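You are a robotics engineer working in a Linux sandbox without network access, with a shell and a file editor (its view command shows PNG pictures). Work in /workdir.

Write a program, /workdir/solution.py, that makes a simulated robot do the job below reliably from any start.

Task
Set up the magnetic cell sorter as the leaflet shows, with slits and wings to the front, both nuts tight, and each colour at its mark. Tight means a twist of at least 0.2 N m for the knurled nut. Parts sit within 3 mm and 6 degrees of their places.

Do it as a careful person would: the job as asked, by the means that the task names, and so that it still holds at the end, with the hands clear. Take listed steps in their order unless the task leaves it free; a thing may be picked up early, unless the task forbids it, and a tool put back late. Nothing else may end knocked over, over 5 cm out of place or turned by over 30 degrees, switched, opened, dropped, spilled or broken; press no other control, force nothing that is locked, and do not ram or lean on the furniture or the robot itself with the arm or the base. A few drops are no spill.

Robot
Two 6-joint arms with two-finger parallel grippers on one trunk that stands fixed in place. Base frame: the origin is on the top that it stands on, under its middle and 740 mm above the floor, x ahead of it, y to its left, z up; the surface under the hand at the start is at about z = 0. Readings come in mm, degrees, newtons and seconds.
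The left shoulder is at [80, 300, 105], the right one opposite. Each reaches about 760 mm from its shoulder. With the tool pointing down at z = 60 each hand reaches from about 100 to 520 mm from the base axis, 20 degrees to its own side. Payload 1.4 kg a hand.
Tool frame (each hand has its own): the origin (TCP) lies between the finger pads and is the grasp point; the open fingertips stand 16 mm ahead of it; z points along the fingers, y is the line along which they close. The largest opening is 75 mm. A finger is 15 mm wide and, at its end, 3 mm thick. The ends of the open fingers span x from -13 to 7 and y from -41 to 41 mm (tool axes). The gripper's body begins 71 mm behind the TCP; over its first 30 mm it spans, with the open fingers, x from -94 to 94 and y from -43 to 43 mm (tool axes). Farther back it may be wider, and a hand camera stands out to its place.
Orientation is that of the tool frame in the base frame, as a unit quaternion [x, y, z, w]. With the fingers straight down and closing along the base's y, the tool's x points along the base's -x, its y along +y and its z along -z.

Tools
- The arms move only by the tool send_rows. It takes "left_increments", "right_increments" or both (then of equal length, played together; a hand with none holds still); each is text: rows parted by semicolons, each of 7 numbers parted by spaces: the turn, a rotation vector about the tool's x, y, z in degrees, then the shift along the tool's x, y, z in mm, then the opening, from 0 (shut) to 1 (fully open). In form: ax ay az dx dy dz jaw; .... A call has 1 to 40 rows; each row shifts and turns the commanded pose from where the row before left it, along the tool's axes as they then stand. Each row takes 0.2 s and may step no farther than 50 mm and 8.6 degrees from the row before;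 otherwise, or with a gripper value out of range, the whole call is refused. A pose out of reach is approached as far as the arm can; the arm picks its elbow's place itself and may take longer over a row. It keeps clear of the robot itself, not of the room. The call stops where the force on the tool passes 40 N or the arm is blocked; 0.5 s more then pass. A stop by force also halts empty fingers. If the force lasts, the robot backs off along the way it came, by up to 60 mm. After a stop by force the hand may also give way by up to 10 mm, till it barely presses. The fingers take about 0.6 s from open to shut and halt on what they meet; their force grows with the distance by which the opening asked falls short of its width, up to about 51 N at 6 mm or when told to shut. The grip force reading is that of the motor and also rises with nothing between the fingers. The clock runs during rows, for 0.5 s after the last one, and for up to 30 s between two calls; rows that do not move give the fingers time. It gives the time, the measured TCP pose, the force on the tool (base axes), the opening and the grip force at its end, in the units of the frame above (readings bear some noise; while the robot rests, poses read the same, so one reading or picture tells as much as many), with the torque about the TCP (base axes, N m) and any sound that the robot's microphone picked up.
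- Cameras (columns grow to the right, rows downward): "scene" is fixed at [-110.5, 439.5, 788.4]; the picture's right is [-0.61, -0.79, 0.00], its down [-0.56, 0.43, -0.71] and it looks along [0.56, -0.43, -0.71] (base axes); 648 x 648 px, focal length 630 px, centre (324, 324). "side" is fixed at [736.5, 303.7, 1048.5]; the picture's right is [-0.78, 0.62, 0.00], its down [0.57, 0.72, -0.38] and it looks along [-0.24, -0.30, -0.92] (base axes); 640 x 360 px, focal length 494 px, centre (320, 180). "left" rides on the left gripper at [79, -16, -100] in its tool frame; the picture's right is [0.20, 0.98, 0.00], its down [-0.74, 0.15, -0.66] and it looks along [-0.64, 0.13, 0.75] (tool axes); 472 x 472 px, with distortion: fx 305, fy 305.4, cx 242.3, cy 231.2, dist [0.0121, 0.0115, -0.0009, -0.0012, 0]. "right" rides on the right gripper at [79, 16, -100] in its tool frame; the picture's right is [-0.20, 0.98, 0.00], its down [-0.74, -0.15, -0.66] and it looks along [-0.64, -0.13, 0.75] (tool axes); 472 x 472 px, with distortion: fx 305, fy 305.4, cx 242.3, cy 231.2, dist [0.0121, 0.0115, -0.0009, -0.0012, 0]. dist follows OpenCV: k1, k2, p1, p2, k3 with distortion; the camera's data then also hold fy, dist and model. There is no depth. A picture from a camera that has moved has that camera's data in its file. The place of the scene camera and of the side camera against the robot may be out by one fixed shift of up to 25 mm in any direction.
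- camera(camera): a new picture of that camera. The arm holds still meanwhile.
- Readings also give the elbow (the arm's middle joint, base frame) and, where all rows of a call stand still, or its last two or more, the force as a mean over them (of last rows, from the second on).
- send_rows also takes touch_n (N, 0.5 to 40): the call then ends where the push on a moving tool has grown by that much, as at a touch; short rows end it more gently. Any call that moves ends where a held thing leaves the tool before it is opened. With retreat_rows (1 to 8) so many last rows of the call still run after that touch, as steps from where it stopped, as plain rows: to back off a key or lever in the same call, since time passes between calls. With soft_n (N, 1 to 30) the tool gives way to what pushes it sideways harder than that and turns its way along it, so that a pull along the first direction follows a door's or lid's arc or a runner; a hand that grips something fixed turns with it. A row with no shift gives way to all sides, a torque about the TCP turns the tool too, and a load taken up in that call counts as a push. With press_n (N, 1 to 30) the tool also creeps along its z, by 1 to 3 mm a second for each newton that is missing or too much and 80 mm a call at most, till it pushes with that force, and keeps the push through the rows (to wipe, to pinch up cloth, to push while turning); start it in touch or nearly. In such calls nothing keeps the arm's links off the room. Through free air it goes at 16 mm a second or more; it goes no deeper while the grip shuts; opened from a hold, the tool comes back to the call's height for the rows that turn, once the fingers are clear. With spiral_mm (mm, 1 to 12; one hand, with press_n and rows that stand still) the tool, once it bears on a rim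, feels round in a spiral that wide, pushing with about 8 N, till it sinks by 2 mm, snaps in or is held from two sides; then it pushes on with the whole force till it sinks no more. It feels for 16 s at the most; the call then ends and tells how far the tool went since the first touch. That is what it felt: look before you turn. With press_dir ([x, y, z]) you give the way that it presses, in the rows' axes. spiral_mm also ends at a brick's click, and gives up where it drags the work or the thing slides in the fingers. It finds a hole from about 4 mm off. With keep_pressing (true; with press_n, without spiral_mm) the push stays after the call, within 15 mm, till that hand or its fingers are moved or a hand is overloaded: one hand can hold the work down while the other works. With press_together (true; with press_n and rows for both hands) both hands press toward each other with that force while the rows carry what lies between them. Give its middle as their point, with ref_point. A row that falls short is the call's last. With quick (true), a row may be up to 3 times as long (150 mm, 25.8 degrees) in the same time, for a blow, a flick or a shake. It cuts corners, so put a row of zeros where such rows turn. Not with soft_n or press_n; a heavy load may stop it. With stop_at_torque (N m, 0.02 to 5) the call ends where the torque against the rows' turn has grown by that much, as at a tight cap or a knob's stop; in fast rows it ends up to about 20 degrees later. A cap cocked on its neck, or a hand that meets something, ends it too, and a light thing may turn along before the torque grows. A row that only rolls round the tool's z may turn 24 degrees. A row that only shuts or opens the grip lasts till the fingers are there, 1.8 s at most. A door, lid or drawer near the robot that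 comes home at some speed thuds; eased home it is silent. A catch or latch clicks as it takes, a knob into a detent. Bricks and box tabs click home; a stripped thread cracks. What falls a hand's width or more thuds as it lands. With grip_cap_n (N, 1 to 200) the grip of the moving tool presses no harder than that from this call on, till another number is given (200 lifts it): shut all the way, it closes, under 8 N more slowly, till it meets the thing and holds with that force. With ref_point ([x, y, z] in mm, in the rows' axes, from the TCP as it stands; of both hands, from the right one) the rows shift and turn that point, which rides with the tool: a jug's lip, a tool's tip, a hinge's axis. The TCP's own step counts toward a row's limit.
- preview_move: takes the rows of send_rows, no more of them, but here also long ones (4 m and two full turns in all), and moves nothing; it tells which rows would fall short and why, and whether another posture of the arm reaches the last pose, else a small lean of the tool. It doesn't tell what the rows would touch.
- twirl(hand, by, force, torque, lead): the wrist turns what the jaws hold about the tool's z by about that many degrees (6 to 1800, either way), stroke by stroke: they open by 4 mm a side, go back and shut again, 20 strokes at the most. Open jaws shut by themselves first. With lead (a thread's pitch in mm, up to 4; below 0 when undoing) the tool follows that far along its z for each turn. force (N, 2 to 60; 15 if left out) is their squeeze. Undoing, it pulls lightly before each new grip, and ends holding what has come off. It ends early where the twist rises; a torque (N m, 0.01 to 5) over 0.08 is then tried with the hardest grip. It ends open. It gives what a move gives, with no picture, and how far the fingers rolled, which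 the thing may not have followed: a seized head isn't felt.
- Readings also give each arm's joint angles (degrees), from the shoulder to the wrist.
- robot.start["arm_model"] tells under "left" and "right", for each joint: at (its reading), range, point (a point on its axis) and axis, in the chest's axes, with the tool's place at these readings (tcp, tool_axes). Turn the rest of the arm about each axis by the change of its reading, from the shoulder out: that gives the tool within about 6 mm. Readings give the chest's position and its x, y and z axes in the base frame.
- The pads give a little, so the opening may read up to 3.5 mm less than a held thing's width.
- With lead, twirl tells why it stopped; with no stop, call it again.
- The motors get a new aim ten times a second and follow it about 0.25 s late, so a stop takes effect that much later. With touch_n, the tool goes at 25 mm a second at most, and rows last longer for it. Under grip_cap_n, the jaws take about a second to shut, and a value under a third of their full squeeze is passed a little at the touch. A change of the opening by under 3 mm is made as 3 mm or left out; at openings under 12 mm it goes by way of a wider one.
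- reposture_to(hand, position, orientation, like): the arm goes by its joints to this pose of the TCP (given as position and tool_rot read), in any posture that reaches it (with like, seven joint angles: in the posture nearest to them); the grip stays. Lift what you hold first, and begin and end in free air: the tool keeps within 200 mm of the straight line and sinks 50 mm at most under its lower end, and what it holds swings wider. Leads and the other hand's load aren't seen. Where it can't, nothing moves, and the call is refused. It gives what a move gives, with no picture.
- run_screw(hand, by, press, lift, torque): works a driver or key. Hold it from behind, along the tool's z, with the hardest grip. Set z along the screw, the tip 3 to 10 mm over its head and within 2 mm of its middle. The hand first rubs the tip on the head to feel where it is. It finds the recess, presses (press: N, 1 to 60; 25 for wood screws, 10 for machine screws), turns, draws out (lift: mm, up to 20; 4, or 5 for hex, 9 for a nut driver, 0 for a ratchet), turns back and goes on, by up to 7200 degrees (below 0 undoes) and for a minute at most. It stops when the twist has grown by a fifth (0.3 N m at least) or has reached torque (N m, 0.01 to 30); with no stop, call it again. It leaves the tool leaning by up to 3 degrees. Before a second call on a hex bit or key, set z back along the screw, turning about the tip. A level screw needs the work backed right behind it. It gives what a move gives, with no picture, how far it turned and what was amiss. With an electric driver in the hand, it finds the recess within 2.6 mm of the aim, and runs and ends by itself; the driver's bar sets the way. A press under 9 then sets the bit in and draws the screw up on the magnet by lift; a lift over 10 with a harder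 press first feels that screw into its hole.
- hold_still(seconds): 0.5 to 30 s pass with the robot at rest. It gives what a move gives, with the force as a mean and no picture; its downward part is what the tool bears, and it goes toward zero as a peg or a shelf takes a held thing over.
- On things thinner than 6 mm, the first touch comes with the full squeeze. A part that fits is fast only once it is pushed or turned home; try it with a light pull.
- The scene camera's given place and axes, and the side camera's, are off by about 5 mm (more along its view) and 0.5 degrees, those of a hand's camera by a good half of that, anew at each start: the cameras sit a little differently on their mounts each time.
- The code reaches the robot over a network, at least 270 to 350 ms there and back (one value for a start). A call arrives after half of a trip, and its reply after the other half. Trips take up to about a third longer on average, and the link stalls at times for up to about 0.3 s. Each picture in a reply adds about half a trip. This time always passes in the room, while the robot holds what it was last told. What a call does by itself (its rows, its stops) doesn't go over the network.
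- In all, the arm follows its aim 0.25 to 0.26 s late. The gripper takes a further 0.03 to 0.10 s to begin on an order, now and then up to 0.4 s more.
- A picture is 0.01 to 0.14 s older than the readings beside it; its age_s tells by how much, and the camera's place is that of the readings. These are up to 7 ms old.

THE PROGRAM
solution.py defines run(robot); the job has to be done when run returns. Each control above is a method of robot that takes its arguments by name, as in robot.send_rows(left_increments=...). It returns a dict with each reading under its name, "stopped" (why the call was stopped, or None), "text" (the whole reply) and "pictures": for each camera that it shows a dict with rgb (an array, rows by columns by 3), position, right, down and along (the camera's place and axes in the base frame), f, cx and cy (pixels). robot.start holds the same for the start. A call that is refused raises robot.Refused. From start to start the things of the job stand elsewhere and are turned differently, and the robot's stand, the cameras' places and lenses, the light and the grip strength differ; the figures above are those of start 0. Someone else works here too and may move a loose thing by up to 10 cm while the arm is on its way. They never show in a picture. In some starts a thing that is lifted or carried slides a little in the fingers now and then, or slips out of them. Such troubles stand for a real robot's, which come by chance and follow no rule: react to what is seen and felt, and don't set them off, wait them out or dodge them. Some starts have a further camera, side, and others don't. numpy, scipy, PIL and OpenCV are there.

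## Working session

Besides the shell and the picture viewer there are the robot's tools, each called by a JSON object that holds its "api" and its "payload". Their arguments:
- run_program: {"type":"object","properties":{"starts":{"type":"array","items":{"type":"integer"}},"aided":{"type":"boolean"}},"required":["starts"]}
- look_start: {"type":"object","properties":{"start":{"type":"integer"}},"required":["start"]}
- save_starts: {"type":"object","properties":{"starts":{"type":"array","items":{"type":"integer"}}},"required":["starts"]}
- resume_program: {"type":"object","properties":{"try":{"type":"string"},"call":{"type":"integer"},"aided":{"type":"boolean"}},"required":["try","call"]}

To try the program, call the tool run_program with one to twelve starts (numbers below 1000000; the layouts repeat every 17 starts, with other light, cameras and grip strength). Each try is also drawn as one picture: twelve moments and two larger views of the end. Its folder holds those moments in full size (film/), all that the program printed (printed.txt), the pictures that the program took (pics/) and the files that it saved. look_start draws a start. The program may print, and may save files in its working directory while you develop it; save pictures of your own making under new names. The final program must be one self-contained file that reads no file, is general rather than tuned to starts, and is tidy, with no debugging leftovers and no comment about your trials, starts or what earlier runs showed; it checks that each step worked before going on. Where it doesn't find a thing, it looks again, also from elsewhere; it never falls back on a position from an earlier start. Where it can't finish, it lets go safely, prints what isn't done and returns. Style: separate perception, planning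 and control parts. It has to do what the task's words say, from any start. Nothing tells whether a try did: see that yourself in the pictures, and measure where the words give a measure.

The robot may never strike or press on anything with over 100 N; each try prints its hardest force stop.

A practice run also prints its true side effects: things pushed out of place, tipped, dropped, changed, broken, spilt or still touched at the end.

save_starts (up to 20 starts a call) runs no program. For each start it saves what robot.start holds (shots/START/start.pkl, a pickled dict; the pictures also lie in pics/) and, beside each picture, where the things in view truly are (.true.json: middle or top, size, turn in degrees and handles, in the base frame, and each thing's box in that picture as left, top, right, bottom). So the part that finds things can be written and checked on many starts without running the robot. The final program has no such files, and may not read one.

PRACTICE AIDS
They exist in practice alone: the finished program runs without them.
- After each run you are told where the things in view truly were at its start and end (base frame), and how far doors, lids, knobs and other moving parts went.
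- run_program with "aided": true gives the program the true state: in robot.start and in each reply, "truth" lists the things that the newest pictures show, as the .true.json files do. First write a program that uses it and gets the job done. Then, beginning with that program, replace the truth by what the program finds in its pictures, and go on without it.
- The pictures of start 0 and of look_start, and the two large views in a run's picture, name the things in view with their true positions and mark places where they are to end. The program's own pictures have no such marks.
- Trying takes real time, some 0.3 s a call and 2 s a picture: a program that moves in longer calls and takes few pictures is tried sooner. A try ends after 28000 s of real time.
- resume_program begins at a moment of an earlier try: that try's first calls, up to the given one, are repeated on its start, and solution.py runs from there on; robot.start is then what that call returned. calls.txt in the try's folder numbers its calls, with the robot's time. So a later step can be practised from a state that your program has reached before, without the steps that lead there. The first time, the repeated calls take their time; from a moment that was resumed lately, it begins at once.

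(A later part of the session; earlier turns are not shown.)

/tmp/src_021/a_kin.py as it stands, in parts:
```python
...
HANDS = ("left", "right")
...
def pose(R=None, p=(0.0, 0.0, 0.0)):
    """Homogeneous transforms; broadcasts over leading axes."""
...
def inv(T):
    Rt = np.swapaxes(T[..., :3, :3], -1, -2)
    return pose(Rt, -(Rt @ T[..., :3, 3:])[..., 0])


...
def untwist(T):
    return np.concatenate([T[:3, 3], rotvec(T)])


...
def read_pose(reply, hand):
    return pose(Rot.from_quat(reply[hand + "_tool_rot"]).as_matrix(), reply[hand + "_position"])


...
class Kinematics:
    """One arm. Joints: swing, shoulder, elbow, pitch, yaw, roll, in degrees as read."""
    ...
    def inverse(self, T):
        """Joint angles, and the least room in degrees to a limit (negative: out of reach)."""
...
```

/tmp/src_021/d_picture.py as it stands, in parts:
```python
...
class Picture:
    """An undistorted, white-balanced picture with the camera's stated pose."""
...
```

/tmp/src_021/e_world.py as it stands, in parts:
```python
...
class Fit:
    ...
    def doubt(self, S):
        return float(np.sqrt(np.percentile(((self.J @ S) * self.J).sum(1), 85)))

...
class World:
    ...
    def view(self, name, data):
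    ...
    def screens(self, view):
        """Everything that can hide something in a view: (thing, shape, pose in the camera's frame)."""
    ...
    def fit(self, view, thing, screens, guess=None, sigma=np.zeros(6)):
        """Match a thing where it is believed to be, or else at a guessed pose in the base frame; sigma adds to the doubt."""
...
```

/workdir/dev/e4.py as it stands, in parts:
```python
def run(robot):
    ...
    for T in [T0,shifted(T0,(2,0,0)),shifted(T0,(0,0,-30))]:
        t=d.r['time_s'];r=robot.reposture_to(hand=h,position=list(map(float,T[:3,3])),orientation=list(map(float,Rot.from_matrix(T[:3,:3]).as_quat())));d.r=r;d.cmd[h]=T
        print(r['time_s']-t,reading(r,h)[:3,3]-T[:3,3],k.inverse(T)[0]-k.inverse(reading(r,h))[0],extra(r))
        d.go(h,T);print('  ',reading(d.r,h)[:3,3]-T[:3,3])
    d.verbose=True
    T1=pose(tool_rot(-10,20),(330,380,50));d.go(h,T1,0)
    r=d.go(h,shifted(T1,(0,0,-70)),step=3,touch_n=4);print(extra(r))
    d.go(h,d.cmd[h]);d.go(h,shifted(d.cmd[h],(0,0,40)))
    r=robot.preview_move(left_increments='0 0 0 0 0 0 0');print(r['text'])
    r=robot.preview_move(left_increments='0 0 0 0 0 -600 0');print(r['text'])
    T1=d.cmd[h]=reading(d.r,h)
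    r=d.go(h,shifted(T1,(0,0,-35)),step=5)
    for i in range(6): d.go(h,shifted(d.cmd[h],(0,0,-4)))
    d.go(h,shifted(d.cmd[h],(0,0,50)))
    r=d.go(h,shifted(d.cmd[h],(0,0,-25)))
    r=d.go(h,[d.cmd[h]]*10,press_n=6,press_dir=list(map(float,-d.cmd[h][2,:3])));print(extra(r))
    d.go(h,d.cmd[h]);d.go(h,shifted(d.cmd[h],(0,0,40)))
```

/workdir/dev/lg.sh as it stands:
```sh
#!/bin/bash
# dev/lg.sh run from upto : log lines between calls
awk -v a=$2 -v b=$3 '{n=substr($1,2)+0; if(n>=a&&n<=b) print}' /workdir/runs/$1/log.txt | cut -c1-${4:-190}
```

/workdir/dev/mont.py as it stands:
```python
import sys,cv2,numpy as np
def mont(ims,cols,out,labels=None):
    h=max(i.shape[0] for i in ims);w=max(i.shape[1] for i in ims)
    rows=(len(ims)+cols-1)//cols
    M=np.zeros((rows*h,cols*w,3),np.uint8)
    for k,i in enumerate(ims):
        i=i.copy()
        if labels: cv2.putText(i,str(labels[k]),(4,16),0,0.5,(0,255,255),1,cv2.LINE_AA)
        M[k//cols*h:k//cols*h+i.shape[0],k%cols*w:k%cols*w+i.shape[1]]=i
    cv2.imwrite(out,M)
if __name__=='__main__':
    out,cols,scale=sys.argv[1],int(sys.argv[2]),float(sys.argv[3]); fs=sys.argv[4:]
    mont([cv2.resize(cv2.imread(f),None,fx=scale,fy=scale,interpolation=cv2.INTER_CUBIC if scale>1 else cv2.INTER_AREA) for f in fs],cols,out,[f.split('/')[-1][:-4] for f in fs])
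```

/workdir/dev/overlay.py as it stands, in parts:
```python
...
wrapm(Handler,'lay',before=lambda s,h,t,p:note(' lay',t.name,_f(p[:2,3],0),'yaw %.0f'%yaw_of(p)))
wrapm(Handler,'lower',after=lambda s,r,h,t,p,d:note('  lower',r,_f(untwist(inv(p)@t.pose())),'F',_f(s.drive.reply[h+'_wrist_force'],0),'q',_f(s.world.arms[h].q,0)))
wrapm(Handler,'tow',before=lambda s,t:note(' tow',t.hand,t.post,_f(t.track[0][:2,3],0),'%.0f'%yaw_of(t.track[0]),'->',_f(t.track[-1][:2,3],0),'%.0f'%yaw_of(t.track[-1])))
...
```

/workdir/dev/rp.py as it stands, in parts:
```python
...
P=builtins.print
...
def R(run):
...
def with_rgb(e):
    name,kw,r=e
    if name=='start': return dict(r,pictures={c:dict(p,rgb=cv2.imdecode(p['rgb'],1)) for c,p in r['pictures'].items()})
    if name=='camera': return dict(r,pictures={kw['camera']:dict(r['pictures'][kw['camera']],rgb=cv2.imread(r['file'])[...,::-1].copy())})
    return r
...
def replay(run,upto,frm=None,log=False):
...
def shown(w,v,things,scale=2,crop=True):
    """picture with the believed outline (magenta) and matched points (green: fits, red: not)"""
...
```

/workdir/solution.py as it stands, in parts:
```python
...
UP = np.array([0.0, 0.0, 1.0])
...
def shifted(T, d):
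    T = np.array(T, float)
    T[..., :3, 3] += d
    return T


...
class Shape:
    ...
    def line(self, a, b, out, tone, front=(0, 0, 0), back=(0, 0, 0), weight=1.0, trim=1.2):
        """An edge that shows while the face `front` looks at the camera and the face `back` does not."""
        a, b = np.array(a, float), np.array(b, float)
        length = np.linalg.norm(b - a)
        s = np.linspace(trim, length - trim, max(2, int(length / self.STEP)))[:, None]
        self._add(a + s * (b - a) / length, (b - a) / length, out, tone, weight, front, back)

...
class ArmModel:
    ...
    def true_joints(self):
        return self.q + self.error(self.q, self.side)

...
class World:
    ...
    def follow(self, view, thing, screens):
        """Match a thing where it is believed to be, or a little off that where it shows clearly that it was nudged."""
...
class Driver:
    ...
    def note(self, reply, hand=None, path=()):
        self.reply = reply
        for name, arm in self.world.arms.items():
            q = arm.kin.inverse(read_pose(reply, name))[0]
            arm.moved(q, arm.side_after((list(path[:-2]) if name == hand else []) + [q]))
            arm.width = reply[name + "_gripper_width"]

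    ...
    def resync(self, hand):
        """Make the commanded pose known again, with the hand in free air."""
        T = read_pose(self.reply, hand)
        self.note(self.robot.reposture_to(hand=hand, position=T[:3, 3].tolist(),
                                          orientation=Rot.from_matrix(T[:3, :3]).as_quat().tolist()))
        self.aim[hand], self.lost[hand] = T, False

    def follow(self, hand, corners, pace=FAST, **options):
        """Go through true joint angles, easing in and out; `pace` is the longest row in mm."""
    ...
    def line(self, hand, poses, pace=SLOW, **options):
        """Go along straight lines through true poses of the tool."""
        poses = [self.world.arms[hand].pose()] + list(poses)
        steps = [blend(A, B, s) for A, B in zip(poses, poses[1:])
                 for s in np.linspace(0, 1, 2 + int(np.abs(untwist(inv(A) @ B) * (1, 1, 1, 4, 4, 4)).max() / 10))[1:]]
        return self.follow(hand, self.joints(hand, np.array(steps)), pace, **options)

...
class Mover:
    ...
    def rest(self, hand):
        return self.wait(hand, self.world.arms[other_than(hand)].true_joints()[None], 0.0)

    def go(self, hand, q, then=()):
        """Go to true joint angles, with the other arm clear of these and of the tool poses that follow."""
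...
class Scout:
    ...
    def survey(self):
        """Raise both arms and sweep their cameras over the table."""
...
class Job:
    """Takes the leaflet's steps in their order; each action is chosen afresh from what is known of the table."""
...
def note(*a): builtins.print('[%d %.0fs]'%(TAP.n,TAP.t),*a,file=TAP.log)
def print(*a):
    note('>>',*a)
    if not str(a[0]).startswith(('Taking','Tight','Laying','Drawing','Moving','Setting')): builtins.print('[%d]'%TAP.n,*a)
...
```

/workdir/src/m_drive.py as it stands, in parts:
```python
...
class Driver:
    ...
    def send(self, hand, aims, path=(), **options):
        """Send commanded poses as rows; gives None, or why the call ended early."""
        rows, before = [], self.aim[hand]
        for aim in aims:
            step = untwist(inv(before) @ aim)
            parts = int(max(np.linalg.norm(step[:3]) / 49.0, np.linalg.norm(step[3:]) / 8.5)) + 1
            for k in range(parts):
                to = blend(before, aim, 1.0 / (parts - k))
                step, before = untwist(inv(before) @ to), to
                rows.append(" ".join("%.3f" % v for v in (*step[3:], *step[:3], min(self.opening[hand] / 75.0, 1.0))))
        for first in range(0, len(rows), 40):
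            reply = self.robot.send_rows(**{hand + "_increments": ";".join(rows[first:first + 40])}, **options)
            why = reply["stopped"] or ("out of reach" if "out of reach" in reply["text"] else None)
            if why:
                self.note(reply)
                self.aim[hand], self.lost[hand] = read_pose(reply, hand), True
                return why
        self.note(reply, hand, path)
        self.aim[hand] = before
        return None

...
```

```bash
cd /workdir; cat > /tmp/a.py <<'E'
exec(open('/workdir/dev/rp.py').read())
L=R('021_start7')
J=replay('021_start7',34,33);w=J.world;a=w.arms['left']
P('aim',a.kin.inverse(J.drive.aim['left'])[0],L[34][2]['left_position'])
for n in (35,70):
    d=L[n][2]['pictures']['left'];p=Picture('left',with_rgb(L[n])['pictures']['left'])
    T=p.stated@inv(a.stated_mount);P(n,d.get('age_s'),T[:3,3],a.kin.inverse(T)[0],L[n-1][2]['left_position'])
ims=[]
for n in (35,70):
    v=w.view('left',with_rgb(L[n])['pictures']['left']);P(w.greys['left'])
    ims.append(shown(w,v,[w.rack],2,False));ims.append(cv2.resize(cv2.imread(L[n][2]['file']),(420,420)))
    f=w.fit(v,w.rack,w.screens(v));P(untwist(inv(f.start)@f.A),f.surprise,f.doubt(f.S),np.sqrt(np.diag(f.S)))
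mont(ims,2,'/tmp/m.png',list('abcd'))
E
OMP_NUM_THREADS=1 python /tmp/a.py
```

```text
aim [ 9.55 70.66 27.32 26.88 84.3  90.5 ] [755.0, 128.0, 90.1]
35 0.055 [754.77 127.4   91.65] [ 9.22 69.32 28.76 25.9  84.72 90.23] [755.0, 128.0, 90.1]
70 0.027 [752.85 128.01  99.09] [ 9.2  65.69 35.4  21.4  84.78 90.3 ] [753.4, 128.4, 98.5]
[110.75 101.15  96.35]
[ 2.7  -9.46 10.08 -2.38 -0.6  -1.01] 17.316871760038293 9.693376655125451 [1.55 2.77 3.71 0.71 0.23 0.46]
[173.39 163.11 162.84]
[-1.08  0.52 -1.3  -0.1   0.17  0.26] 4.37396205380459 9.601722871457774 [1.58 3.   3.81 0.75 0.23 0.46]
```

View /tmp/m.png

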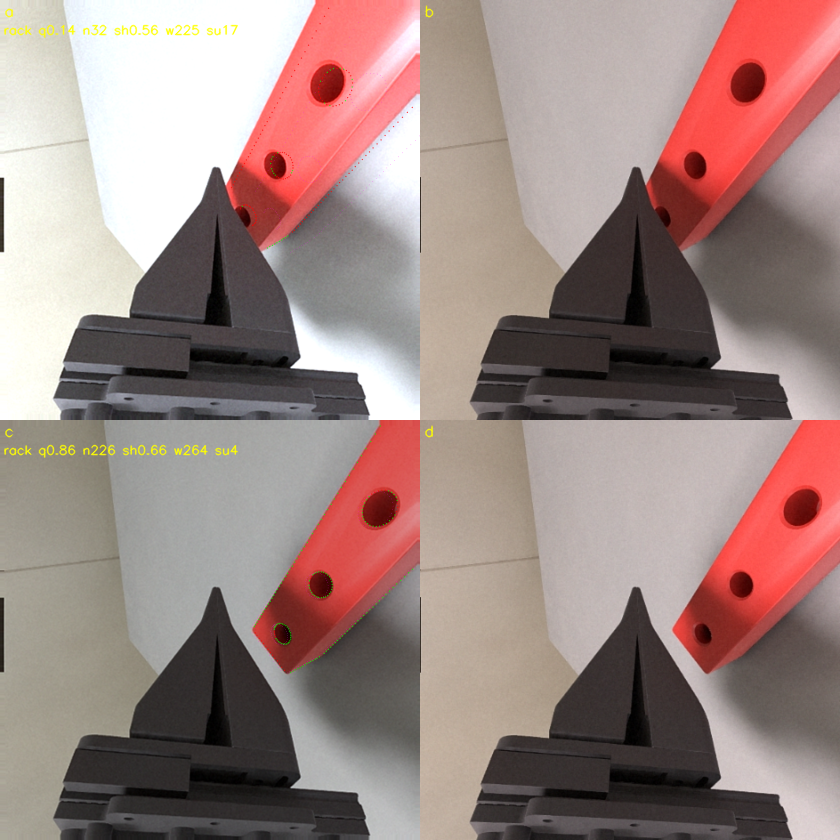

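```bash
cd /workdir; cat > /tmp/a.py <<'E'
exec(open('/workdir/dev/rp.py').read())
D=[]
for run in sorted(glob.glob('/workdir/runs/021_start*')):
    run=os.path.basename(run);L=R(run);r0=with_rgb(L[0])
    def st(d): return pose(Rot.from_matrix(np.stack([d['right'],d['down'],d['along']],1)).as_matrix(),d['position'])
    M={h:inv(read_pose(r0,h))@st(r0['pictures'][h]) for h in HANDS};last=r0
    for n in sorted(L):
        if L[n][0]=='camera':
            h=L[n][1]['camera']
            if h in HANDS:
                T=st(L[n][2]['pictures'][h])@inv(M[h]);q=Kinematics(h).inverse(T)[0]
                D.append((np.linalg.norm(T[:3,3]-last[h+'_position']),q[2],q[1],n,int(run[9:]),L[n][2]['pictures'][h]['age_s']))
        elif 'left_position' in L[n][2]: last=L[n][2]
D=np.array(D);P(len(D),np.percentile(D[:,0],[25,50,75,90,95,99,100]))
for lo,hi in((0,40),(40,60),(60,90),(90,180)):
    m=(D[:,1]>lo)&(D[:,1]<=hi);P(lo,hi,m.sum(),np.percentile(D[m,0],[25,50,75,90,95,99,100]))
P(D[np.argsort(-D[:,0])[:25]])
E
OMP_NUM_THREADS=1 python /tmp/a.py; dev/lg.sh 021_start1 365 440 170
```

```text
1883 [ 0.67  0.94  1.33  1.76  2.01  2.98 21.25]
0 40 159 [ 0.79  1.13  1.71  2.84  5.07 12.92 21.25]
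40 60 476 [0.75 1.01 1.31 1.64 1.92 2.7  4.81]
60 90 794 [0.63 0.94 1.38 1.75 2.   2.47 3.67]
90 180 454 [0.65 0.84 1.17 1.57 1.84 2.08 2.32]
[[ 21.25  28.51  66.73  98.    10.     0.02]
 [ 17.65  32.28  69.31  72.    10.     0.02]
 [  9.49  32.8   67.31 130.     7.     0.05]
 [  8.34  20.81  71.48 216.     5.     0.03]
 [  7.69  30.97  68.55  61.    10.     0.03]
 [  6.27  24.75  77.74  64.    14.     0.05]
 [  5.7   24.08  69.63 479.     5.     0.03]
 [  5.63  37.23  65.31  34.    10.     0.03]
 [  5.    30.81  65.6  344.     8.     0.02]
 [  4.85  24.24  74.95  34.     5.     0.03]
 [  4.81  47.26  50.25  68.    10.     0.04]
 [  4.43  28.95  68.05 506.     5.     0.02]
 [  4.12  27.21  69.04 421.     5.     0.05]
 [  3.83  33.33  66.46 280.     7.     0.04]
 [  3.67  75.86  32.63 228.     5.     0.04]
 [  3.36  32.34  68.13  77.     5.     0.05]
 [  3.28  41.65  34.85 930.    11.     0.04]
 [  3.14  53.06  48.32  70.    10.     0.04]
 [  3.    30.79  43.89 112.     3.     0.05]
 [  2.97  57.67  45.16 232.    12.     0.04]
 [  2.94  89.7  -15.37  18.     3.     0.04]
 [  2.9   46.84  50.64 120.     3.     0.05]
 [  2.9   89.88 -15.24  18.     9.     0.02]
 [  2.88  76.62  -4.93  16.     3.     0.02]
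 [  2.85  28.24  67.35 306.     5.     0.04]]
[366 665s]   look left seen 2 missed [] | bar True err(-8 -4 0) yaw -0 stand None err(-8 -3 0) yaw -0
[371 673s]   shut 36.0
[372 677s]   drag miss (-2.8 2.0 -1.7 0.4 0.2 0.4) F (6 -3 0)
[376 682s]   look scene seen 16 missed [] | bar True err(-8 -4 0) yaw 0 stand True err(-8 -3 0) yaw -0
[377 682s]   look side seen 16 missed [] | bar True err(-8 -5 0) yaw 0 stand True err(-8 -3 0) yaw -0
[379 687s]   look left seen 8 missed [] | bar True err(-8 -5 0) yaw 0 stand True err(-8 -3 0) yaw -0
[381 690s]   look left seen 8 missed [] | bar True err(-8 -5 0) yaw 0 stand True err(-8 -3 0) yaw -0
[381 690s]  locate bar True (602 141 0) yaw -161 up 1.00 err(-8 -5 0) yaw 0
[381 690s] >> Laying the bar down for another grip.
[381 690s]  grasp left bar (602 141 15) tilt 35 grip (3 -0 20) q (20 52 58 43 111 34)
[383 695s]   look left seen 0 missed ['bar'] | bar False err(-8 -5 0) yaw 0 stand None err(-8 -3 0) yaw -0
[383 695s] >> Trouble: the bar is not where it was expected.
[386 699s]   look scene seen 19 missed [] | bar True err(-8 -5 0) yaw 0 stand True err(-8 -3 0) yaw -0
[387 699s]   look side seen 17 missed [] | bar True err(-8 -5 0) yaw 0 stand True err(-8 -3 0) yaw -0
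[389 702s]   look left seen 1 missed [] | bar True err(-8 -5 0) yaw 0 stand None err(-8 -3 0) yaw -0
[391 706s]   look left seen 4 missed [] | bar True err(-8 -5 0) yaw 0 stand None err(-8 -3 0) yaw -0
[391 706s]  locate bar True (602 141 0) yaw -161 up 1.00 err(-8 -5 0) yaw 0
[391 706s] >> Laying the bar down for another grip.
[391 706s]  grasp left bar (602 141 15) tilt 35 grip (3 0 20) q (20 52 58 43 111 34)
[393 711s]   look left seen 0 missed ['bar'] | bar False err(-8 -5 0) yaw 0 stand None err(-8 -3 0) yaw -0
[393 711s] >> Trouble: the bar is not where it was expected.
[396 715s]   look scene seen 18 missed ['leaflet'] | bar True err(-8 -4 0) yaw 0 stand True err(-8 -3 0) yaw -0
[397 715s]   look side seen 18 missed [] | bar True err(-8 -5 0) yaw 0 stand True err(-8 -3 0) yaw -0
[399 719s]   look left seen 1 missed [] | bar True err(-8 -4 0) yaw 0 stand None err(-8 -3 0) yaw -0
[401 723s]   look left seen 4 missed [] | bar True err(-8 -4 0) yaw 0 stand None err(-8 -3 0) yaw -0
[401 723s]  locate bar True (602 142 0) yaw -161 up 1.00 err(-8 -4 0) yaw 0
[401 723s] >> Laying the bar down for another grip.
[401 723s]  grasp left bar (602 142 15) tilt 35 grip (3 0 20) q (20 52 58 43 111 34)
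[403 728s]   look left seen 0 missed ['bar'] | bar False err(-8 -4 0) yaw 0 stand None err(-8 -3 0) yaw -0
[403 728s] >> Trouble: the bar is not where it was expected.
[406 732s]   look scene seen 19 missed [] | bar True err(-8 -4 0) yaw 0 stand True err(-8 -3 0) yaw -0
[407 732s]   look side seen 17 missed [] | bar True err(-8 -4 0) yaw 0 stand True err(-8 -3 0) yaw -0
[409 735s]   look left seen 1 missed [] | bar True err(-8 -4 0) yaw 0 stand None err(-8 -3 0) yaw -0
[411 739s]   look left seen 4 missed [] | bar True err(-8 -4 0) yaw 0 stand None err(-8 -3 0) yaw -0
[411 739s]  locate bar True (602 142 0) yaw -161 up 1.00 err(-8 -4 0) yaw 0
[411 739s] >> Laying the bar down for another grip.
[411 739s]  grasp left bar (602 142 15) tilt 35 grip (3 0 20) q (20 52 58 43 111 34)
[413 744s]   look left seen 0 missed ['bar'] | bar False err(-8 -4 0) yaw 0 stand None err(-8 -3 0) yaw -0
[413 744s] >> Trouble: the bar is not where it was expected.
[416 748s]   look scene seen 19 missed [] | bar True err(-8 -4 0) yaw 0 stand True err(-8 -3 0) yaw -0
[417 748s]   look side seen 18 missed [] | bar True err(-8 -4 0) yaw 0 stand True err(-8 -3 0) yaw -0
[419 752s]   look left seen 1 missed [] | bar True err(-8 -4 0) yaw 0 stand None err(-8 -3 0) yaw -0
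[421 756s]   look left seen 4 missed [] | bar True err(-8 -4 0) yaw 0 stand None err(-8 -3 0) yaw -0
[421 756s]  locate bar True (602 141 0) yaw -161 up 1.00 err(-8 -4 0) yaw 0
[421 756s] >> Laying the bar down for another grip.
[421 756s]  grasp left bar (602 142 15) tilt 35 grip (3 0 20) q (20 52 58 43 111 34)
[423 760s]   look left seen 0 missed ['bar'] | bar False err(-8 -4 0) yaw 0 stand None err(-8 -3 0) yaw -0
[423 760s] >> Trouble: the bar is not where it was expected.
[426 765s]   look scene seen 19 missed [] | bar True err(-8 -4 0) yaw 0 stand True err(-8 -3 0) yaw -0
[427 765s]   look side seen 18 missed [] | bar True err(-8 -5 -0) yaw 0 stand True err(-8 -3 0) yaw -0
[429 768s]   look left seen 1 missed [] | bar True err(-8 -4 0) yaw 0 stand None err(-8 -3 0) yaw -0
[431 772s]   look left seen 4 missed [] | bar True err(-8 -5 0) yaw 0 stand None err(-8 -3 0) yaw -0
[431 772s]  locate bar True (602 141 0) yaw -161 up 1.00 err(-8 -5 0) yaw 0
[431 772s] >> Laying the bar down for another grip.
[431 772s]  grasp left bar (602 141 15) tilt 35 grip (3 0 20) q (20 52 58 43 111 34)
[433 777s]   look left seen 1 missed [] | bar True err(-9 -5 0) yaw 0 stand None err(-8 -3 0) yaw -0
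[437 783s]   unsettled (-1.2 0.5 -3.8 -0.5 0.6 -0.1)
[438 785s]   shut 35.6
[440 788s]  lay bar (500 40) yaw -160
```

```bash
cd /workdir; cat > /tmp/a.py <<'E'
exec(open('/workdir/dev/rp.py').read())
def st(d): return pose(Rot.from_matrix(np.stack([d['right'],d['down'],d['along']],1)).as_matrix(),d['position'])
for run,h,ns in (('021_start10','right',(34,61,72,98)),('021_start7','left',(35,130,)),('021_start5','right',(216,479))):
    L=R(run);r0=with_rgb(L[0]);M=inv(read_pose(r0,h))@st(r0['pictures'][h]);k=Kinematics(h)
    for n in ns:
        J=replay(run,n);P(run,n,'aim',J.drive.aim[h][:3,3],k.inverse(J.drive.aim[h])[0].round(1),'rows',L[n-1][1].get(h+'_increments','').count(';')+1, 'dt',L[n-1][2]['time_s']-L[n-2][2].get('time_s',0))
        P('    last rows',[np.linalg.norm(np.array(r.split()[3:6],float)).round() for r in L[n-1][1].get(h+'_increments','0 0 0 0 0 0').split(';')[-6:]])
        for m in (n-1,n,n+1):
            r=L[m][2];T=st(r['pictures'][h])@inv(M) if L[m][0]=='camera' and h in r['pictures'] else read_pose(r,h) if h+'_position' in r else None
            if T is not None: P('   ',m,L[m][0],T[:3,3],k.inverse(T)[0].round(1),r.get(h+'_wrist_force',''))
E
OMP_NUM_THREADS=1 python /tmp/a.py | grep -v Trouble
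```

```text
021_start10 34 aim [719.03 -68.85  72.03] [ 25.1  67.3  33.8  26.2  99.3 -80.5] rows 19 dt 19.200000000000003
    last rows [np.float64(43.0), np.float64(43.0), np.float64(43.0), np.float64(43.0), np.float64(28.0), np.float64(13.0)]
    33 send_rows [717.3 -70.7  77.2] [ 24.9  65.6  36.1  25.3  98.9 -79.9] [-11.4, -5.6, 0.0]
    34 camera [714.48 -70.08  72.36] [ 25.   65.3  37.2  25.3  98.8 -79.6] 
    35 send_rows [715.6 -71.1  65. ] [ 24.9  66.2  37.   25.   98.8 -79.7] [-2.3, -0.7, 0.0]
021_start10 61 aim [723.77 -74.06  71.61] [ 24.3  69.2  30.1  28.2  98.5 -80.6] rows 25 dt 138.1
    last rows [np.float64(11.0), np.float64(10.0), np.float64(10.0), np.float64(10.0), np.float64(6.0), np.float64(3.0)]
    60 send_rows [722.8 -71.4  78.9] [ 24.7  68.6  30.1  28.2  99.  -80.1] [-4.3, -1.3, -0.4]
    61 camera [719.95 -70.76  71.79] [ 24.8  68.5  31.   28.4  98.9 -79.9] 
    62 send_rows [720.4 -70.2  66.7] [ 24.8  69.5  30.   28.7  99.1 -79.9] [8.0, 2.9, -0.2]
021_start10 72 aim [724.95 -67.96  75.  ] [ 24.7  70.1  28.   28.6  98.5 -80.7] rows 25 dt 161.1
    last rows [np.float64(9.0), np.float64(9.0), np.float64(9.0), np.float64(9.0), np.float64(6.0), np.float64(3.0)]
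    71 send_rows [723.1 -72.2  69.8] [ 24.6  69.6  29.6  28.4  99.  -80.1] [-5.5, -3.2, -2.0]
    72 camera [717.07 -73.05  53.23] [ 24.7  69.3  32.3  28.3  98.8 -80. ] 
    73 send_rows [716.7 -75.3  41.6] [ 24.6  70.3  32.3  28.3  99.  -80.1] [12.3, 5.0, -0.5]
021_start10 98 aim [713.93 -78.82  82.09] [ 22.7  69.2  23.8  39.7  91.6 -86.8] rows 25 dt 214.7
    last rows [np.float64(10.0), np.float64(10.0), np.float64(10.0), np.float64(10.0), np.float64(6.0), np.float64(3.0)]
    97 send_rows [716.6 -74.9 106.2] [ 23.   66.2  26.7  36.3  92.  -86.2] [-11.6, -4.9, 0.0]
    98 camera [712.13 -74.9   85.42] [ 23.1  66.7  28.5  36.5  91.9 -86.1] 
    99 send_rows [704.3 -79.4  44.3] [ 23.1  68.2  31.8  36.4  92.2 -86.2] [4.9, 2.4, -0.4]
021_start7 35 aim [753.33 122.18  83.79] [ 9.6 70.7 27.3 26.9 84.3 90.5] rows 16 dt 4.099999999999994
    last rows [np.float64(43.0), np.float64(43.0), np.float64(43.0), np.float64(43.0), np.float64(28.0), np.float64(13.0)]
    34 send_rows [755.  128.   90.1] [ 9.1 70.  27.6 26.7 84.6 90.3] [-10.8, 1.9, -0.7]
    35 camera [754.77 127.4   91.65] [ 9.2 69.3 28.8 25.9 84.7 90.2] 
    36 send_rows [756.7 123.7  72.8] [ 9.5 70.  32.  21.8 84.8 90.2] [8.6, -1.1, 0.3]
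021_start7 130 aim [755.51 123.31  99.84] [ 9.4 68.  31.1 23.2 84.1 90.6] rows 16 dt 284.4
    last rows [np.float64(41.0), np.float64(41.0), np.float64(41.0), np.float64(41.0), np.float64(27.0), np.float64(12.0)]
    129 send_rows [756.6 128.8 103.2] [ 9.  67.9 30.4 23.9 84.4 90. ] [-3.4, 0.1, -0.7]
    130 camera [753.81 127.91  94.17] [ 9.1 67.3 32.8 23.1 84.5 90. ] 
    131 send_rows [755.3 129.9  93.5] [ 9.  67.9 31.7 23.6 84.6 90.1] [-3.3, 1.6, -1.1]
021_start5 216 aim [ 306.03 -306.75  446.62] [-0.1 -8.9 41.3 87.6 91.2 -3.8] rows 1 dt 470.1
    last rows [np.float64(0.0)]
    215 send_rows [ 306.  -306.9  445.6] [-0.2 -8.8 41.3 87.8 91.  -4.1] [-0.4, 0.7, 0.0]
    217 send_rows [ 306.  -307.   445.7] [-0.3 -8.8 41.3 87.8 90.9 -4.1] [0.0, 0.2, 1.3]
021_start5 479 aim [ 732.31 -146.63   54.9 ] [ 14.   69.7  26.8  30.4 103.3  34.4] rows 9 dt 976.5
    last rows [np.float64(34.0), np.float64(23.0), np.float64(35.0), np.float64(36.0), np.float64(24.0), np.float64(11.0)]
    478 send_rows [ 730.5 -143.4   65.6] [ 14.5  69.6  24.7  32.4 104.3  35.1] [2.8, 0.6, 1.6]
    479 camera [ 732.69 -142.13   70.71] [ 14.6  69.6  24.1  32.  104.2  35.1] 
    480 send_rows [ 729.2 -141.7   60.7] [ 14.7  71.6  21.1  34.8 104.5  35.2] [-2.7, -0.7, -0.2]
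```

```bash
cd /workdir; cat > dev/x11.py <<'E'
def run(robot):
    job=Job(robot);job.scout.survey();d=job.drive;h='right';a=job.world.arms[h]
    def watch(tag,n=7):
        out=[]
        for k in range(n):
            r=robot.hold_still(seconds=0.5);d.note(r);out.append('%.0f/%.1f'%(r[h+'_position'][2],a.q[2]))
        print(tag,'aim z %.0f'%d.aim[h][2,3],' '.join(out))
    for q in ((24,62,28,28,99,-80),(24,66,24,30,92,-86),(24,58,36,28,99,-80),(24,52,44,28,99,0)):
        job.mover.go(h,np.array(q,float));print('arrive z %.0f'%d.reply[h+'_position'][2],a.q.round(1));watch(str(q))
        T=a.pose();d.line(h,[shifted(T,-15*UP)]);print('down z %.0f'%d.reply[h+'_position'][2]);watch('   down',4)
        job.mover.rest(h)
E
cat src/[a-y]_*.py dev/x11.py > solution.py
```

```text
(no output)
```

{"api": "run_program", "payload": {"starts": [10]}}

```text
start 10: the program crashed; ended at 111 s after 47 calls; force stops 0; side effects: none; picture: runs/022_start10/film.png
truly, at the start (base frame, mm): sorter stand middle [717.0, 105.0, 77.0], turned 111.0 degrees; collecting rack middle [470.0, -14.0, 18.0], turned 2.0 degrees; magnet bar middle [640.0, -144.0, 15.0], turned -179.0 degrees; collecting tube middle [212.0, 130.0, 42.0], turned 160.0 degrees; separation column middle [261.0, 23.0, 52.0], turned 180.0 degrees; cell strainer middle [500.0, 168.0, 14.0], turned -172.0 degrees; collecting tube middle [295.0, 100.0, 42.0], turned 160.0 degrees; separation column middle [217.0, 24.0, 52.0], turned 180.0 degrees; cell strainer middle [169.0, 253.0, 14.0], turned 35.0 degrees; collecting tube middle [171.0, 145.0, 42.0], turned 160.0 degrees; separation column middle [173.0, 24.0, 52.0], turned 180.0 degrees; cell strainer middle [384.0, 211.0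, 14.0], turned 146.0 degrees; collecting tube middle [253.0, 115.0, 42.0], turned 160.0 degrees; separation column middle [129.0, 24.0, 52.0], turned 180.0 degrees; cell strainer middle [100.0, -144.0, 14.0], turned -54.0 degrees; knurled nut middle [733.0, -79.0, 8.0], turned -150.0 degrees
truly, at the end (base frame, mm): sorter stand middle [717.0, 105.0, 77.0], turned 111.0 degrees; collecting rack middle [470.0, -14.0, 18.0], turned 2.0 degrees; magnet bar middle [640.0, -144.0, 15.0], turned -179.0 degrees; collecting tube middle [212.0, 130.0, 42.0], turned 160.0 degrees; separation column middle [261.0, 23.0, 52.0], turned 180.0 degrees; cell strainer middle [500.0, 168.0, 14.0], turned -172.0 degrees; collecting tube middle [295.0, 100.0, 42.0], turned 160.0 degrees; separation column middle [217.0, 24.0, 52.0], turned 180.0 degrees; cell strainer middle [169.0, 253.0, 14.0], turned 35.0 degrees; collecting tube middle [171.0, 145.0, 42.0], turned 160.0 degrees; separation column middle [173.0, 24.0, 52.0], turned 180.0 degrees; cell strainer middle [384.0, 211.0, 14.0], turned 146.0 degrees; collecting tube middle [253.0, 115.0, 42.0], turned 160.0 degrees; separation column middle [129.0, 24.0, 52.0], turned 180.0 degrees; cell strainer middle [100.0, -144.0, 14.0], turned -54.0 degrees; knurled nut middle [733.0, -79.0, 8.0], turned -150.0 degrees
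arrive z 230 [ 24.   59.   28.6  20.7  98.2 -79.3]
(24, 62, 28, 28, 99, -80) aim z 217 227/27.8 206/30.3 206/30.5 206/30.5 206/30.6 206/30.6 205/30.7
down z 181
   down aim z 197 183/36.0 183/36.0 183/36.1 183/36.1
Traceback (most recent call last):
  File "solution.py", line 3368, in run
    job.mover.go(h,np.array(q,float));print('arrive z %.0f'%d.reply[h+'_position'][2],a.q.round(1));watch(str(q))
    ~~~~~~~~~~~~^^^^^^^^^^^^^^^^^^^^^
  File "solution.py", line 2678, in go
    if not self.travel(hand, q) and not (self.wait(other_than(hand), postures, 150.0) and self.travel(hand, q)):
           ~~~~~~~~~~~^^^^^^^^^
  File "solution.py", line 2651, in travel
    self.check(hand, drive.follow(hand, way))
    ~~~~~~~~~~^^^^^^^^^^^^^^^^^^^^^^^^^^^^^^^
  File "solution.py", line 2635, in check
    raise Trouble(stop)
<run_path>.Trouble: stopped in row 17 (right hand): the arm was blocked; the commanded pose is now the measured one
```

```bash
cd /workdir; cat > dev/x11.py <<'E'
def run(robot):
    job=Job(robot);d=job.drive;h='right';a=job.world.arms[h]
    np.set_printoptions(precision=1,suppress=True)
    def show(tag):
        qa=a.kin.inverse(d.aim[h])[0];r=d.reply
        print('%-8s t %.1f'%(tag,r['time_s']),'p-aim',np.array(r[h+'_position'])-d.aim[h][:3,3],'q-aim',np.delete(r[h+'_joint angles'],2)-qa,'F',r[h+'_wrist_force'])
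    def watch(n):
        for k in range(n):
            d.note(robot.hold_still(seconds=0.5));show('')
    home=np.array([0,-15,80,85,90,0.]);d.follow(h,[a.true_joints()-(0,25,0,0,0,0),home])
    for q,pace in (((24,55,28,28,99,-80),42),((24,55,28,28,99,-80),15),((24,50,36,28,99,-80),42),((24,58,24,30,92,-86),15)):
        q=np.array(q,float);pre=q+(0,-12,25,-10,0,0)
        d.follow(h,[pre]);show('pre');why=d.follow(h,[q],pace);print(q,pace,why);show('arrive');watch(4)
        if why: d.resync(h)
        T=a.pose();d.line(h,[shifted(T,-15*UP)]);show('down');watch(2)
        d.follow(h,[pre]);d.follow(h,[home])
    d.follow(h,[np.array((24,55,28,28,99,-80.))]);show('direct');watch(4)
E
cat src/[a-y]_*.py dev/x11.py > solution.py
```

```text
(no output)
```

{"api": "run_program", "payload": {"starts": [13]}}

```text
start 13: the program ran to its end; ended at 102 s after 50 calls; force stops 0; side effects: none; picture: runs/023_start13/film.png
truly, at the start (base frame, mm): sorter stand middle [359.0, -177.0, 77.0], turned -7.0 degrees; collecting rack middle [102.0, -144.0, 18.0], turned -22.0 degrees; magnet bar middle [163.0, 85.0, 15.0], turned -150.0 degrees; collecting tube middle [201.0, -493.0, 42.0], turned -68.0 degrees; separation column middle [296.0, -354.0, 52.0], turned -96.0 degrees; cell strainer middle [415.0, -322.0, 14.0], turned -68.0 degrees; collecting tube middle [168.0, -411.0, 42.0], turned -68.0 degrees; separation column middle [291.0, -397.0, 52.0], turned -96.0 degrees; cell strainer middle [80.0, -584.0, 14.0], turned 86.0 degrees; collecting tube middle [217.0, -534.0, 42.0], turned -68.0 degrees; separation column middle [287.0, -441.0, 52.0], turned -96.0 degrees; cell strainer middle [519.0, -317.0, 14.0], turned 61.0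 degrees; collecting tube middle [184.0, -452.0, 42.0], turned -68.0 degrees; separation column middle [282.0, -485.0, 52.0], turned -96.0 degrees; cell strainer middle [457.0, -472.0, 14.0], turned 73.0 degrees; knurled nut middle [360.0, 65.0, 8.0], turned -89.0 degrees
truly, at the end (base frame, mm): sorter stand middle [359.0, -177.0, 77.0], turned -7.0 degrees; collecting rack middle [102.0, -144.0, 18.0], turned -22.0 degrees; magnet bar middle [163.0, 85.0, 15.0], turned -150.0 degrees; collecting tube middle [201.0, -493.0, 42.0], turned -68.0 degrees; separation column middle [296.0, -354.0, 52.0], turned -96.0 degrees; cell strainer middle [415.0, -322.0, 14.0], turned -68.0 degrees; collecting tube middle [168.0, -411.0, 42.0], turned -68.0 degrees; separation column middle [291.0, -397.0, 52.0], turned -96.0 degrees; cell strainer middle [80.0, -584.0, 14.0], turned 86.0 degrees; collecting tube middle [217.0, -534.0, 42.0], turned -68.0 degrees; separation column middle [287.0, -441.0, 52.0], turned -96.0 degrees; cell strainer middle [519.0, -317.0, 14.0], turned 61.0 degrees; collecting tube middle [184.0, -452.0, 42.0], turned -68.0 degrees; separation column middle [282.0, -485.0, 52.0], turned -96.0 degrees; cell strainer middle [457.0, -472.0, 14.0], turned 73.0 degrees; knurled nut middle [360.0, 65.0, 8.0], turned -89.0 degrees
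.4]
         t 40.3 p-aim [ 1.5  0.1 -3.1] q-aim [-0.   0.5 -0.5 -0.   0.2  0. ] F [5.8, 2.3, 3.0]
         t 41.7 p-aim [ 1.5  0.1 -3.2] q-aim [-0.   0.5 -0.4 -0.   0.2  0. ] F [6.0, 1.4, 3.4]
pre      t 51.8 p-aim [-4.7 -2.5  4.9] q-aim [-0.1 -1.6  1.4 -0.1 -0.3  0.7] F [-7.6, -4.3, -2.8]
[ 24.  50.  36.  28.  99. -80.] 42 None
arrive   t 53.5 p-aim [-2.3 -2.9 10.5] q-aim [-0.1 -1.2  0.7 -0.6  0.1  0.3] F [3.6, 1.0, 2.4]
         t 54.9 p-aim [-2.2 -2.9 10. ] q-aim [-0.1 -1.1  0.7 -0.6  0.2  0.3] F [-1.1, -0.7, -0.2]
         t 56.3 p-aim [-2.3 -3.   9.7] q-aim [-0.1 -1.1  0.7 -0.6  0.2  0.3] F [-1.3, 0.1, -0.2]
         t 57.6 p-aim [-2.3 -2.9  9.6] q-aim [-0.1 -1.1  0.7 -0.6  0.2  0.3] F [-0.9, -0.5, -0.3]
         t 59.1 p-aim [-2.3 -2.8  9.4] q-aim [-0.1 -1.1  0.7 -0.6  0.2  0.3] F [-1.5, -1.3, 0.8]
down     t 60.8 p-aim [  2.2   0.5 -14.6] q-aim [-0.   1.2 -0.1  0.6  0.1  0. ] F [5.5, 2.4, 2.2]
         t 62.4 p-aim [  2.1   0.5 -14.4] q-aim [-0.   1.2 -0.1  0.6  0.1  0. ] F [6.0, 2.6, 1.6]
         t 63.8 p-aim [  2.1   0.5 -14.3] q-aim [-0.   1.2 -0.1  0.6  0.1  0. ] F [5.5, 2.1, 1.7]
pre      t 73.9 p-aim [-2.5 -3.4  2.7] q-aim [-0.2 -0.7 -0.   1.2 -0.3  0.5] F [-7.1, -2.6, -2.1]
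[ 24.  58.  24.  30.  92. -86.] 15 None
arrive   t 75.8 p-aim [-0.2 -6.6  6.1] q-aim [-0.4 -1.2  1.3 -0.6  0.5  0.4] F [-1.4, -1.0, -0.5]
         t 77.3 p-aim [-0.1 -6.6  5.9] q-aim [-0.4 -1.2  1.3 -0.6  0.5  0.3] F [-2.6, -1.8, 0.7]
         t 78.7 p-aim [-0.1 -6.6  5.9] q-aim [-0.4 -1.2  1.3 -0.6  0.5  0.3] F [-1.2, -1.4, 0.1]
         t 80.1 p-aim [-0.1 -6.6  5.9] q-aim [-0.4 -1.2  1.3 -0.6  0.5  0.3] F [-3.0, -1.7, -0.1]
         t 81.5 p-aim [-0.1 -6.5  5.9] q-aim [-0.4 -1.2  1.3 -0.6  0.5  0.3] F [-1.8, -1.1, -0.3]
down     t 83.2 p-aim [ 1.3 -0.9 -1.7] q-aim [-0.  -0.1  0.7 -0.8  0.2 -0.1] F [12.6, 4.0, 4.9]
         t 84.6 p-aim [ 1.5 -1.3 -2.6] q-aim [-0.1 -0.1  0.9 -0.9  0.2 -0.1] F [6.4, 2.4, 1.9]
         t 86.0 p-aim [ 1.5 -1.3 -2.7] q-aim [-0.1 -0.1  0.9 -0.9  0.2 -0.1] F [5.9, 2.9, 2.7]
direct   t 96.3 p-aim [-2.2 -0.8  7.4] q-aim [-0.  -1.2  1.1 -0.6 -0.   0.5] F [6.3, 3.0, 2.3]
         t 97.7 p-aim [-2.2 -0.3  5.1] q-aim [ 0.1 -1.1  1.4 -0.6 -0.   0.5] F [1.2, 0.9, 1.2]
         t 99.2 p-aim [-2.2 -0.3  4.9] q-aim [ 0.1 -1.1  1.4 -0.6 -0.   0.5] F [1.9, 0.9, 1.2]
         t 100.6 p-aim [-2.2 -0.2  4.8] q-aim [ 0.1 -1.1  1.4 -0.6 -0.   0.5] F [1.7, 0.4, 1.5]
         t 102.0 p-aim [-2.2 -0.2  4.7] q-aim [ 0.1 -1.1  1.4 -0.6 -0.   0.5] F [0.4, 0.4, 1.4]
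```

```bash
cd /workdir; head -22 runs/023_start13/printed.txt; cat > /tmp/a.py <<'E'
exec(open('/workdir/dev/rp.py').read())
L=R('021_start10')
for n in (71,73,97,99,100,101): 
    P(n,L[n][2]['text'].split('\n')[0][:150],L[n][2]['right_joint angles'],L[n][2]['right_wrist_force'],L[n][2]['time_s'])
    if n in(97,99):P(L[n][1])
E
python /tmp/a.py
```

```text
pre      t 7.7 p-aim [-3.9 -7.1 11.5] q-aim [-0.5 -1.9  1.2 -0.1 -0.2  0.6] F [-1.4, -2.4, 1.8]
[ 24.  55.  28.  28.  99. -80.] 42 None
arrive   t 9.4 p-aim [-1.1 -5.6  8. ] q-aim [-0.3 -1.2  1.1 -0.6  0.4  0.1] F [-10.2, -5.2, -3.8]
         t 10.9 p-aim [-1.2 -5.6  8.4] q-aim [-0.3 -1.3  1.1 -0.6  0.4  0.1] F [-5.3, -2.9, -2.4]
         t 12.2 p-aim [-1.2 -5.5  8.4] q-aim [-0.3 -1.2  1.1 -0.6  0.4  0.1] F [-4.5, -3.0, -2.4]
         t 13.6 p-aim [-1.2 -5.5  8.4] q-aim [-0.3 -1.2  1.1 -0.6  0.4  0.1] F [-4.8, -3.0, -2.8]
         t 15.0 p-aim [-1.2 -5.5  8.4] q-aim [-0.3 -1.2  1.  -0.6  0.4  0.1] F [-5.4, -4.3, -2.2]
down     t 16.8 p-aim [ 1.9 -0.7  0. ] q-aim [-0.1  0.9 -1.6  0.7  0.1  0. ] F [6.5, 2.9, 3.4]
         t 18.1 p-aim [ 1.9 -0.7 -0.2] q-aim [-0.1  0.9 -1.6  0.8  0.1  0. ] F [5.9, 2.7, 2.1]
         t 19.7 p-aim [ 1.9 -0.7 -0.3] q-aim [-0.1  0.9 -1.6  0.8  0.1  0. ] F [6.4, 2.0, 1.8]
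pre      t 29.8 p-aim [-3.4 -2.3  3.7] q-aim [-0.1 -1.2  1.   0.1 -0.3  0.5] F [2.1, 1.3, 0.7]
[ 24.  55.  28.  28.  99. -80.] 15 None
arrive   t 31.7 p-aim [-1.3 -3.1  9.6] q-aim [-0.2 -0.4 -1.   0.4  0.1  0.4] F [0.6, 0.1, 0.5]
         t 33.1 p-aim [-1.2 -3.1  9.2] q-aim [-0.2 -0.3 -1.   0.5  0.1  0.4] F [-3.0, -1.8, -0.5]
         t 34.5 p-aim [-1.2 -3.   9.1] q-aim [-0.2 -0.3 -1.   0.5  0.1  0.4] F [-2.8, -2.4, -1.0]
         t 35.9 p-aim [-1.2 -2.9  9.1] q-aim [-0.2 -0.3 -1.   0.5  0.1  0.4] F [-3.6, -1.9, -0.9]
         t 37.3 p-aim [-1.2 -2.8  9.4] q-aim [-0.2 -0.3 -1.   0.5  0.1  0.4] F [-2.2, -0.8, -1.1]
down     t 39.0 p-aim [ 1.6 -0.3 -2.5] q-aim [-0.   0.5 -0.5 -0.   0.1  0. ] F [11.0, 4.7, 5.4]
         t 40.3 p-aim [ 1.5  0.1 -3.1] q-aim [-0.   0.5 -0.5 -0.   0.2  0. ] F [5.8, 2.3, 3.0]
         t 41.7 p-aim [ 1.5  0.1 -3.2] q-aim [-0.   0.5 -0.4 -0.   0.2  0. ] F [6.0, 1.4, 3.4]
pre      t 51.8 p-aim [-4.7 -2.5  4.9] q-aim [-0.1 -1.6  1.4 -0.1 -0.3  0.7] F [-7.6, -4.3, -2.8]
[ 24.  50.  36.  28.  99. -80.] 42 None
71 time_s: 161.1 [24.6, 69.7, 0.0, 29.4, 28.5, 98.9, -80.2] [-5.5, -3.2, -2.0] 161.1
73 time_s: 162.8 [24.6, 70.5, 0.0, 31.8, 28.7, 99.0, -80.0] [12.3, 5.0, -0.5] 162.8
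97 time_s: 214.7 [23.0, 66.2, 0.0, 26.5, 36.5, 91.9, -86.2] [-11.6, -4.9, 0.0] 214.7
{'right_increments': '0.922 0.884 -0.951 6.802 -4.907 4.195 0.000;-0.142 0.367 -2.501 0.840 0.446 0.692 0.000;-0.528 0.386 -5.020 -1.105 2.189 -0.272 0.000;-1.183 0.476 -7.690 -2.046 4.423 -0.636 0.000;-1.280 0.340 -7.751 -2.713 4.150 -0.772 0.000;-1.317 0.148 -7.753 -4.053 3.537 -0.643 0.000;-1.325 -0.046 -7.754 -5.266 2.752 -0.518 0.000;-1.304 -0.238 -7.756 -6.329 1.821 -0.401 0.000;-1.256 -0.425 -7.757 -7.226 0.768 -0.295 0.000;-1.181 -0.602 -7.758 -7.946 -0.376 -0.202 0.000;-1.081 -0.766 -7.759 -8.481 -1.584 -0.126 0.000;-0.959 -0.913 -7.759 -8.827 -2.826 -0.068 0.000;-0.797 -0.729 -7.771 -6.621 -3.879 2.172 0.000;-0.764 0.301 -7.796 2.081 -3.039 10.153 0.000;-0.799 0.193 -7.796 2.033 -2.845 10.207 0.000;-0.818 0.081 -7.796 1.970 -2.608 10.248 0.000;-0.822 -0.032 -7.796 1.878 -2.329 10.275 0.000;-0.811 -0.145 -7.795 1.744 -2.012 10.285 0.000;-0.783 -0.256 -7.795 1.556 -1.665 10.278 0.000;-0.741 -0.363 -7.795 1.303 -1.298 10.251 0.000;-0.684 -0.462 -7.795 0.975 -0.923 10.204 0.000;-0.613 -0.553 -7.795 0.564 -0.555 10.135 0.000;-0.531 -0.633 -7.795 0.069 -0.212 10.042 0.000;-0.295 -0.449 -5.068 -0.251 0.008 6.468 0.000;-0.122 -0.216 -2.338 -0.201 0.031 2.967 0.000'}
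99 time_s: 216.3 [23.1, 68.3, 0.0, 31.6, 36.5, 92.1, -86.2] [4.9, 2.4, -0.4] 216.3
{'right_increments': '1.190 -0.126 0.241 -3.918 -4.853 -4.857 0.000'}
100 time_s: 217.6 [23.1, 69.0, 0.0, 30.5, 38.4, 92.2, -86.3] [8.0, 4.1, 1.4] 217.6
101 time_s: 219.9 [23.3, 61.9, 0.0, 32.7, 44.9, 92.2, -86.3] [-1.0, -0.6, -3.4] 219.9
```

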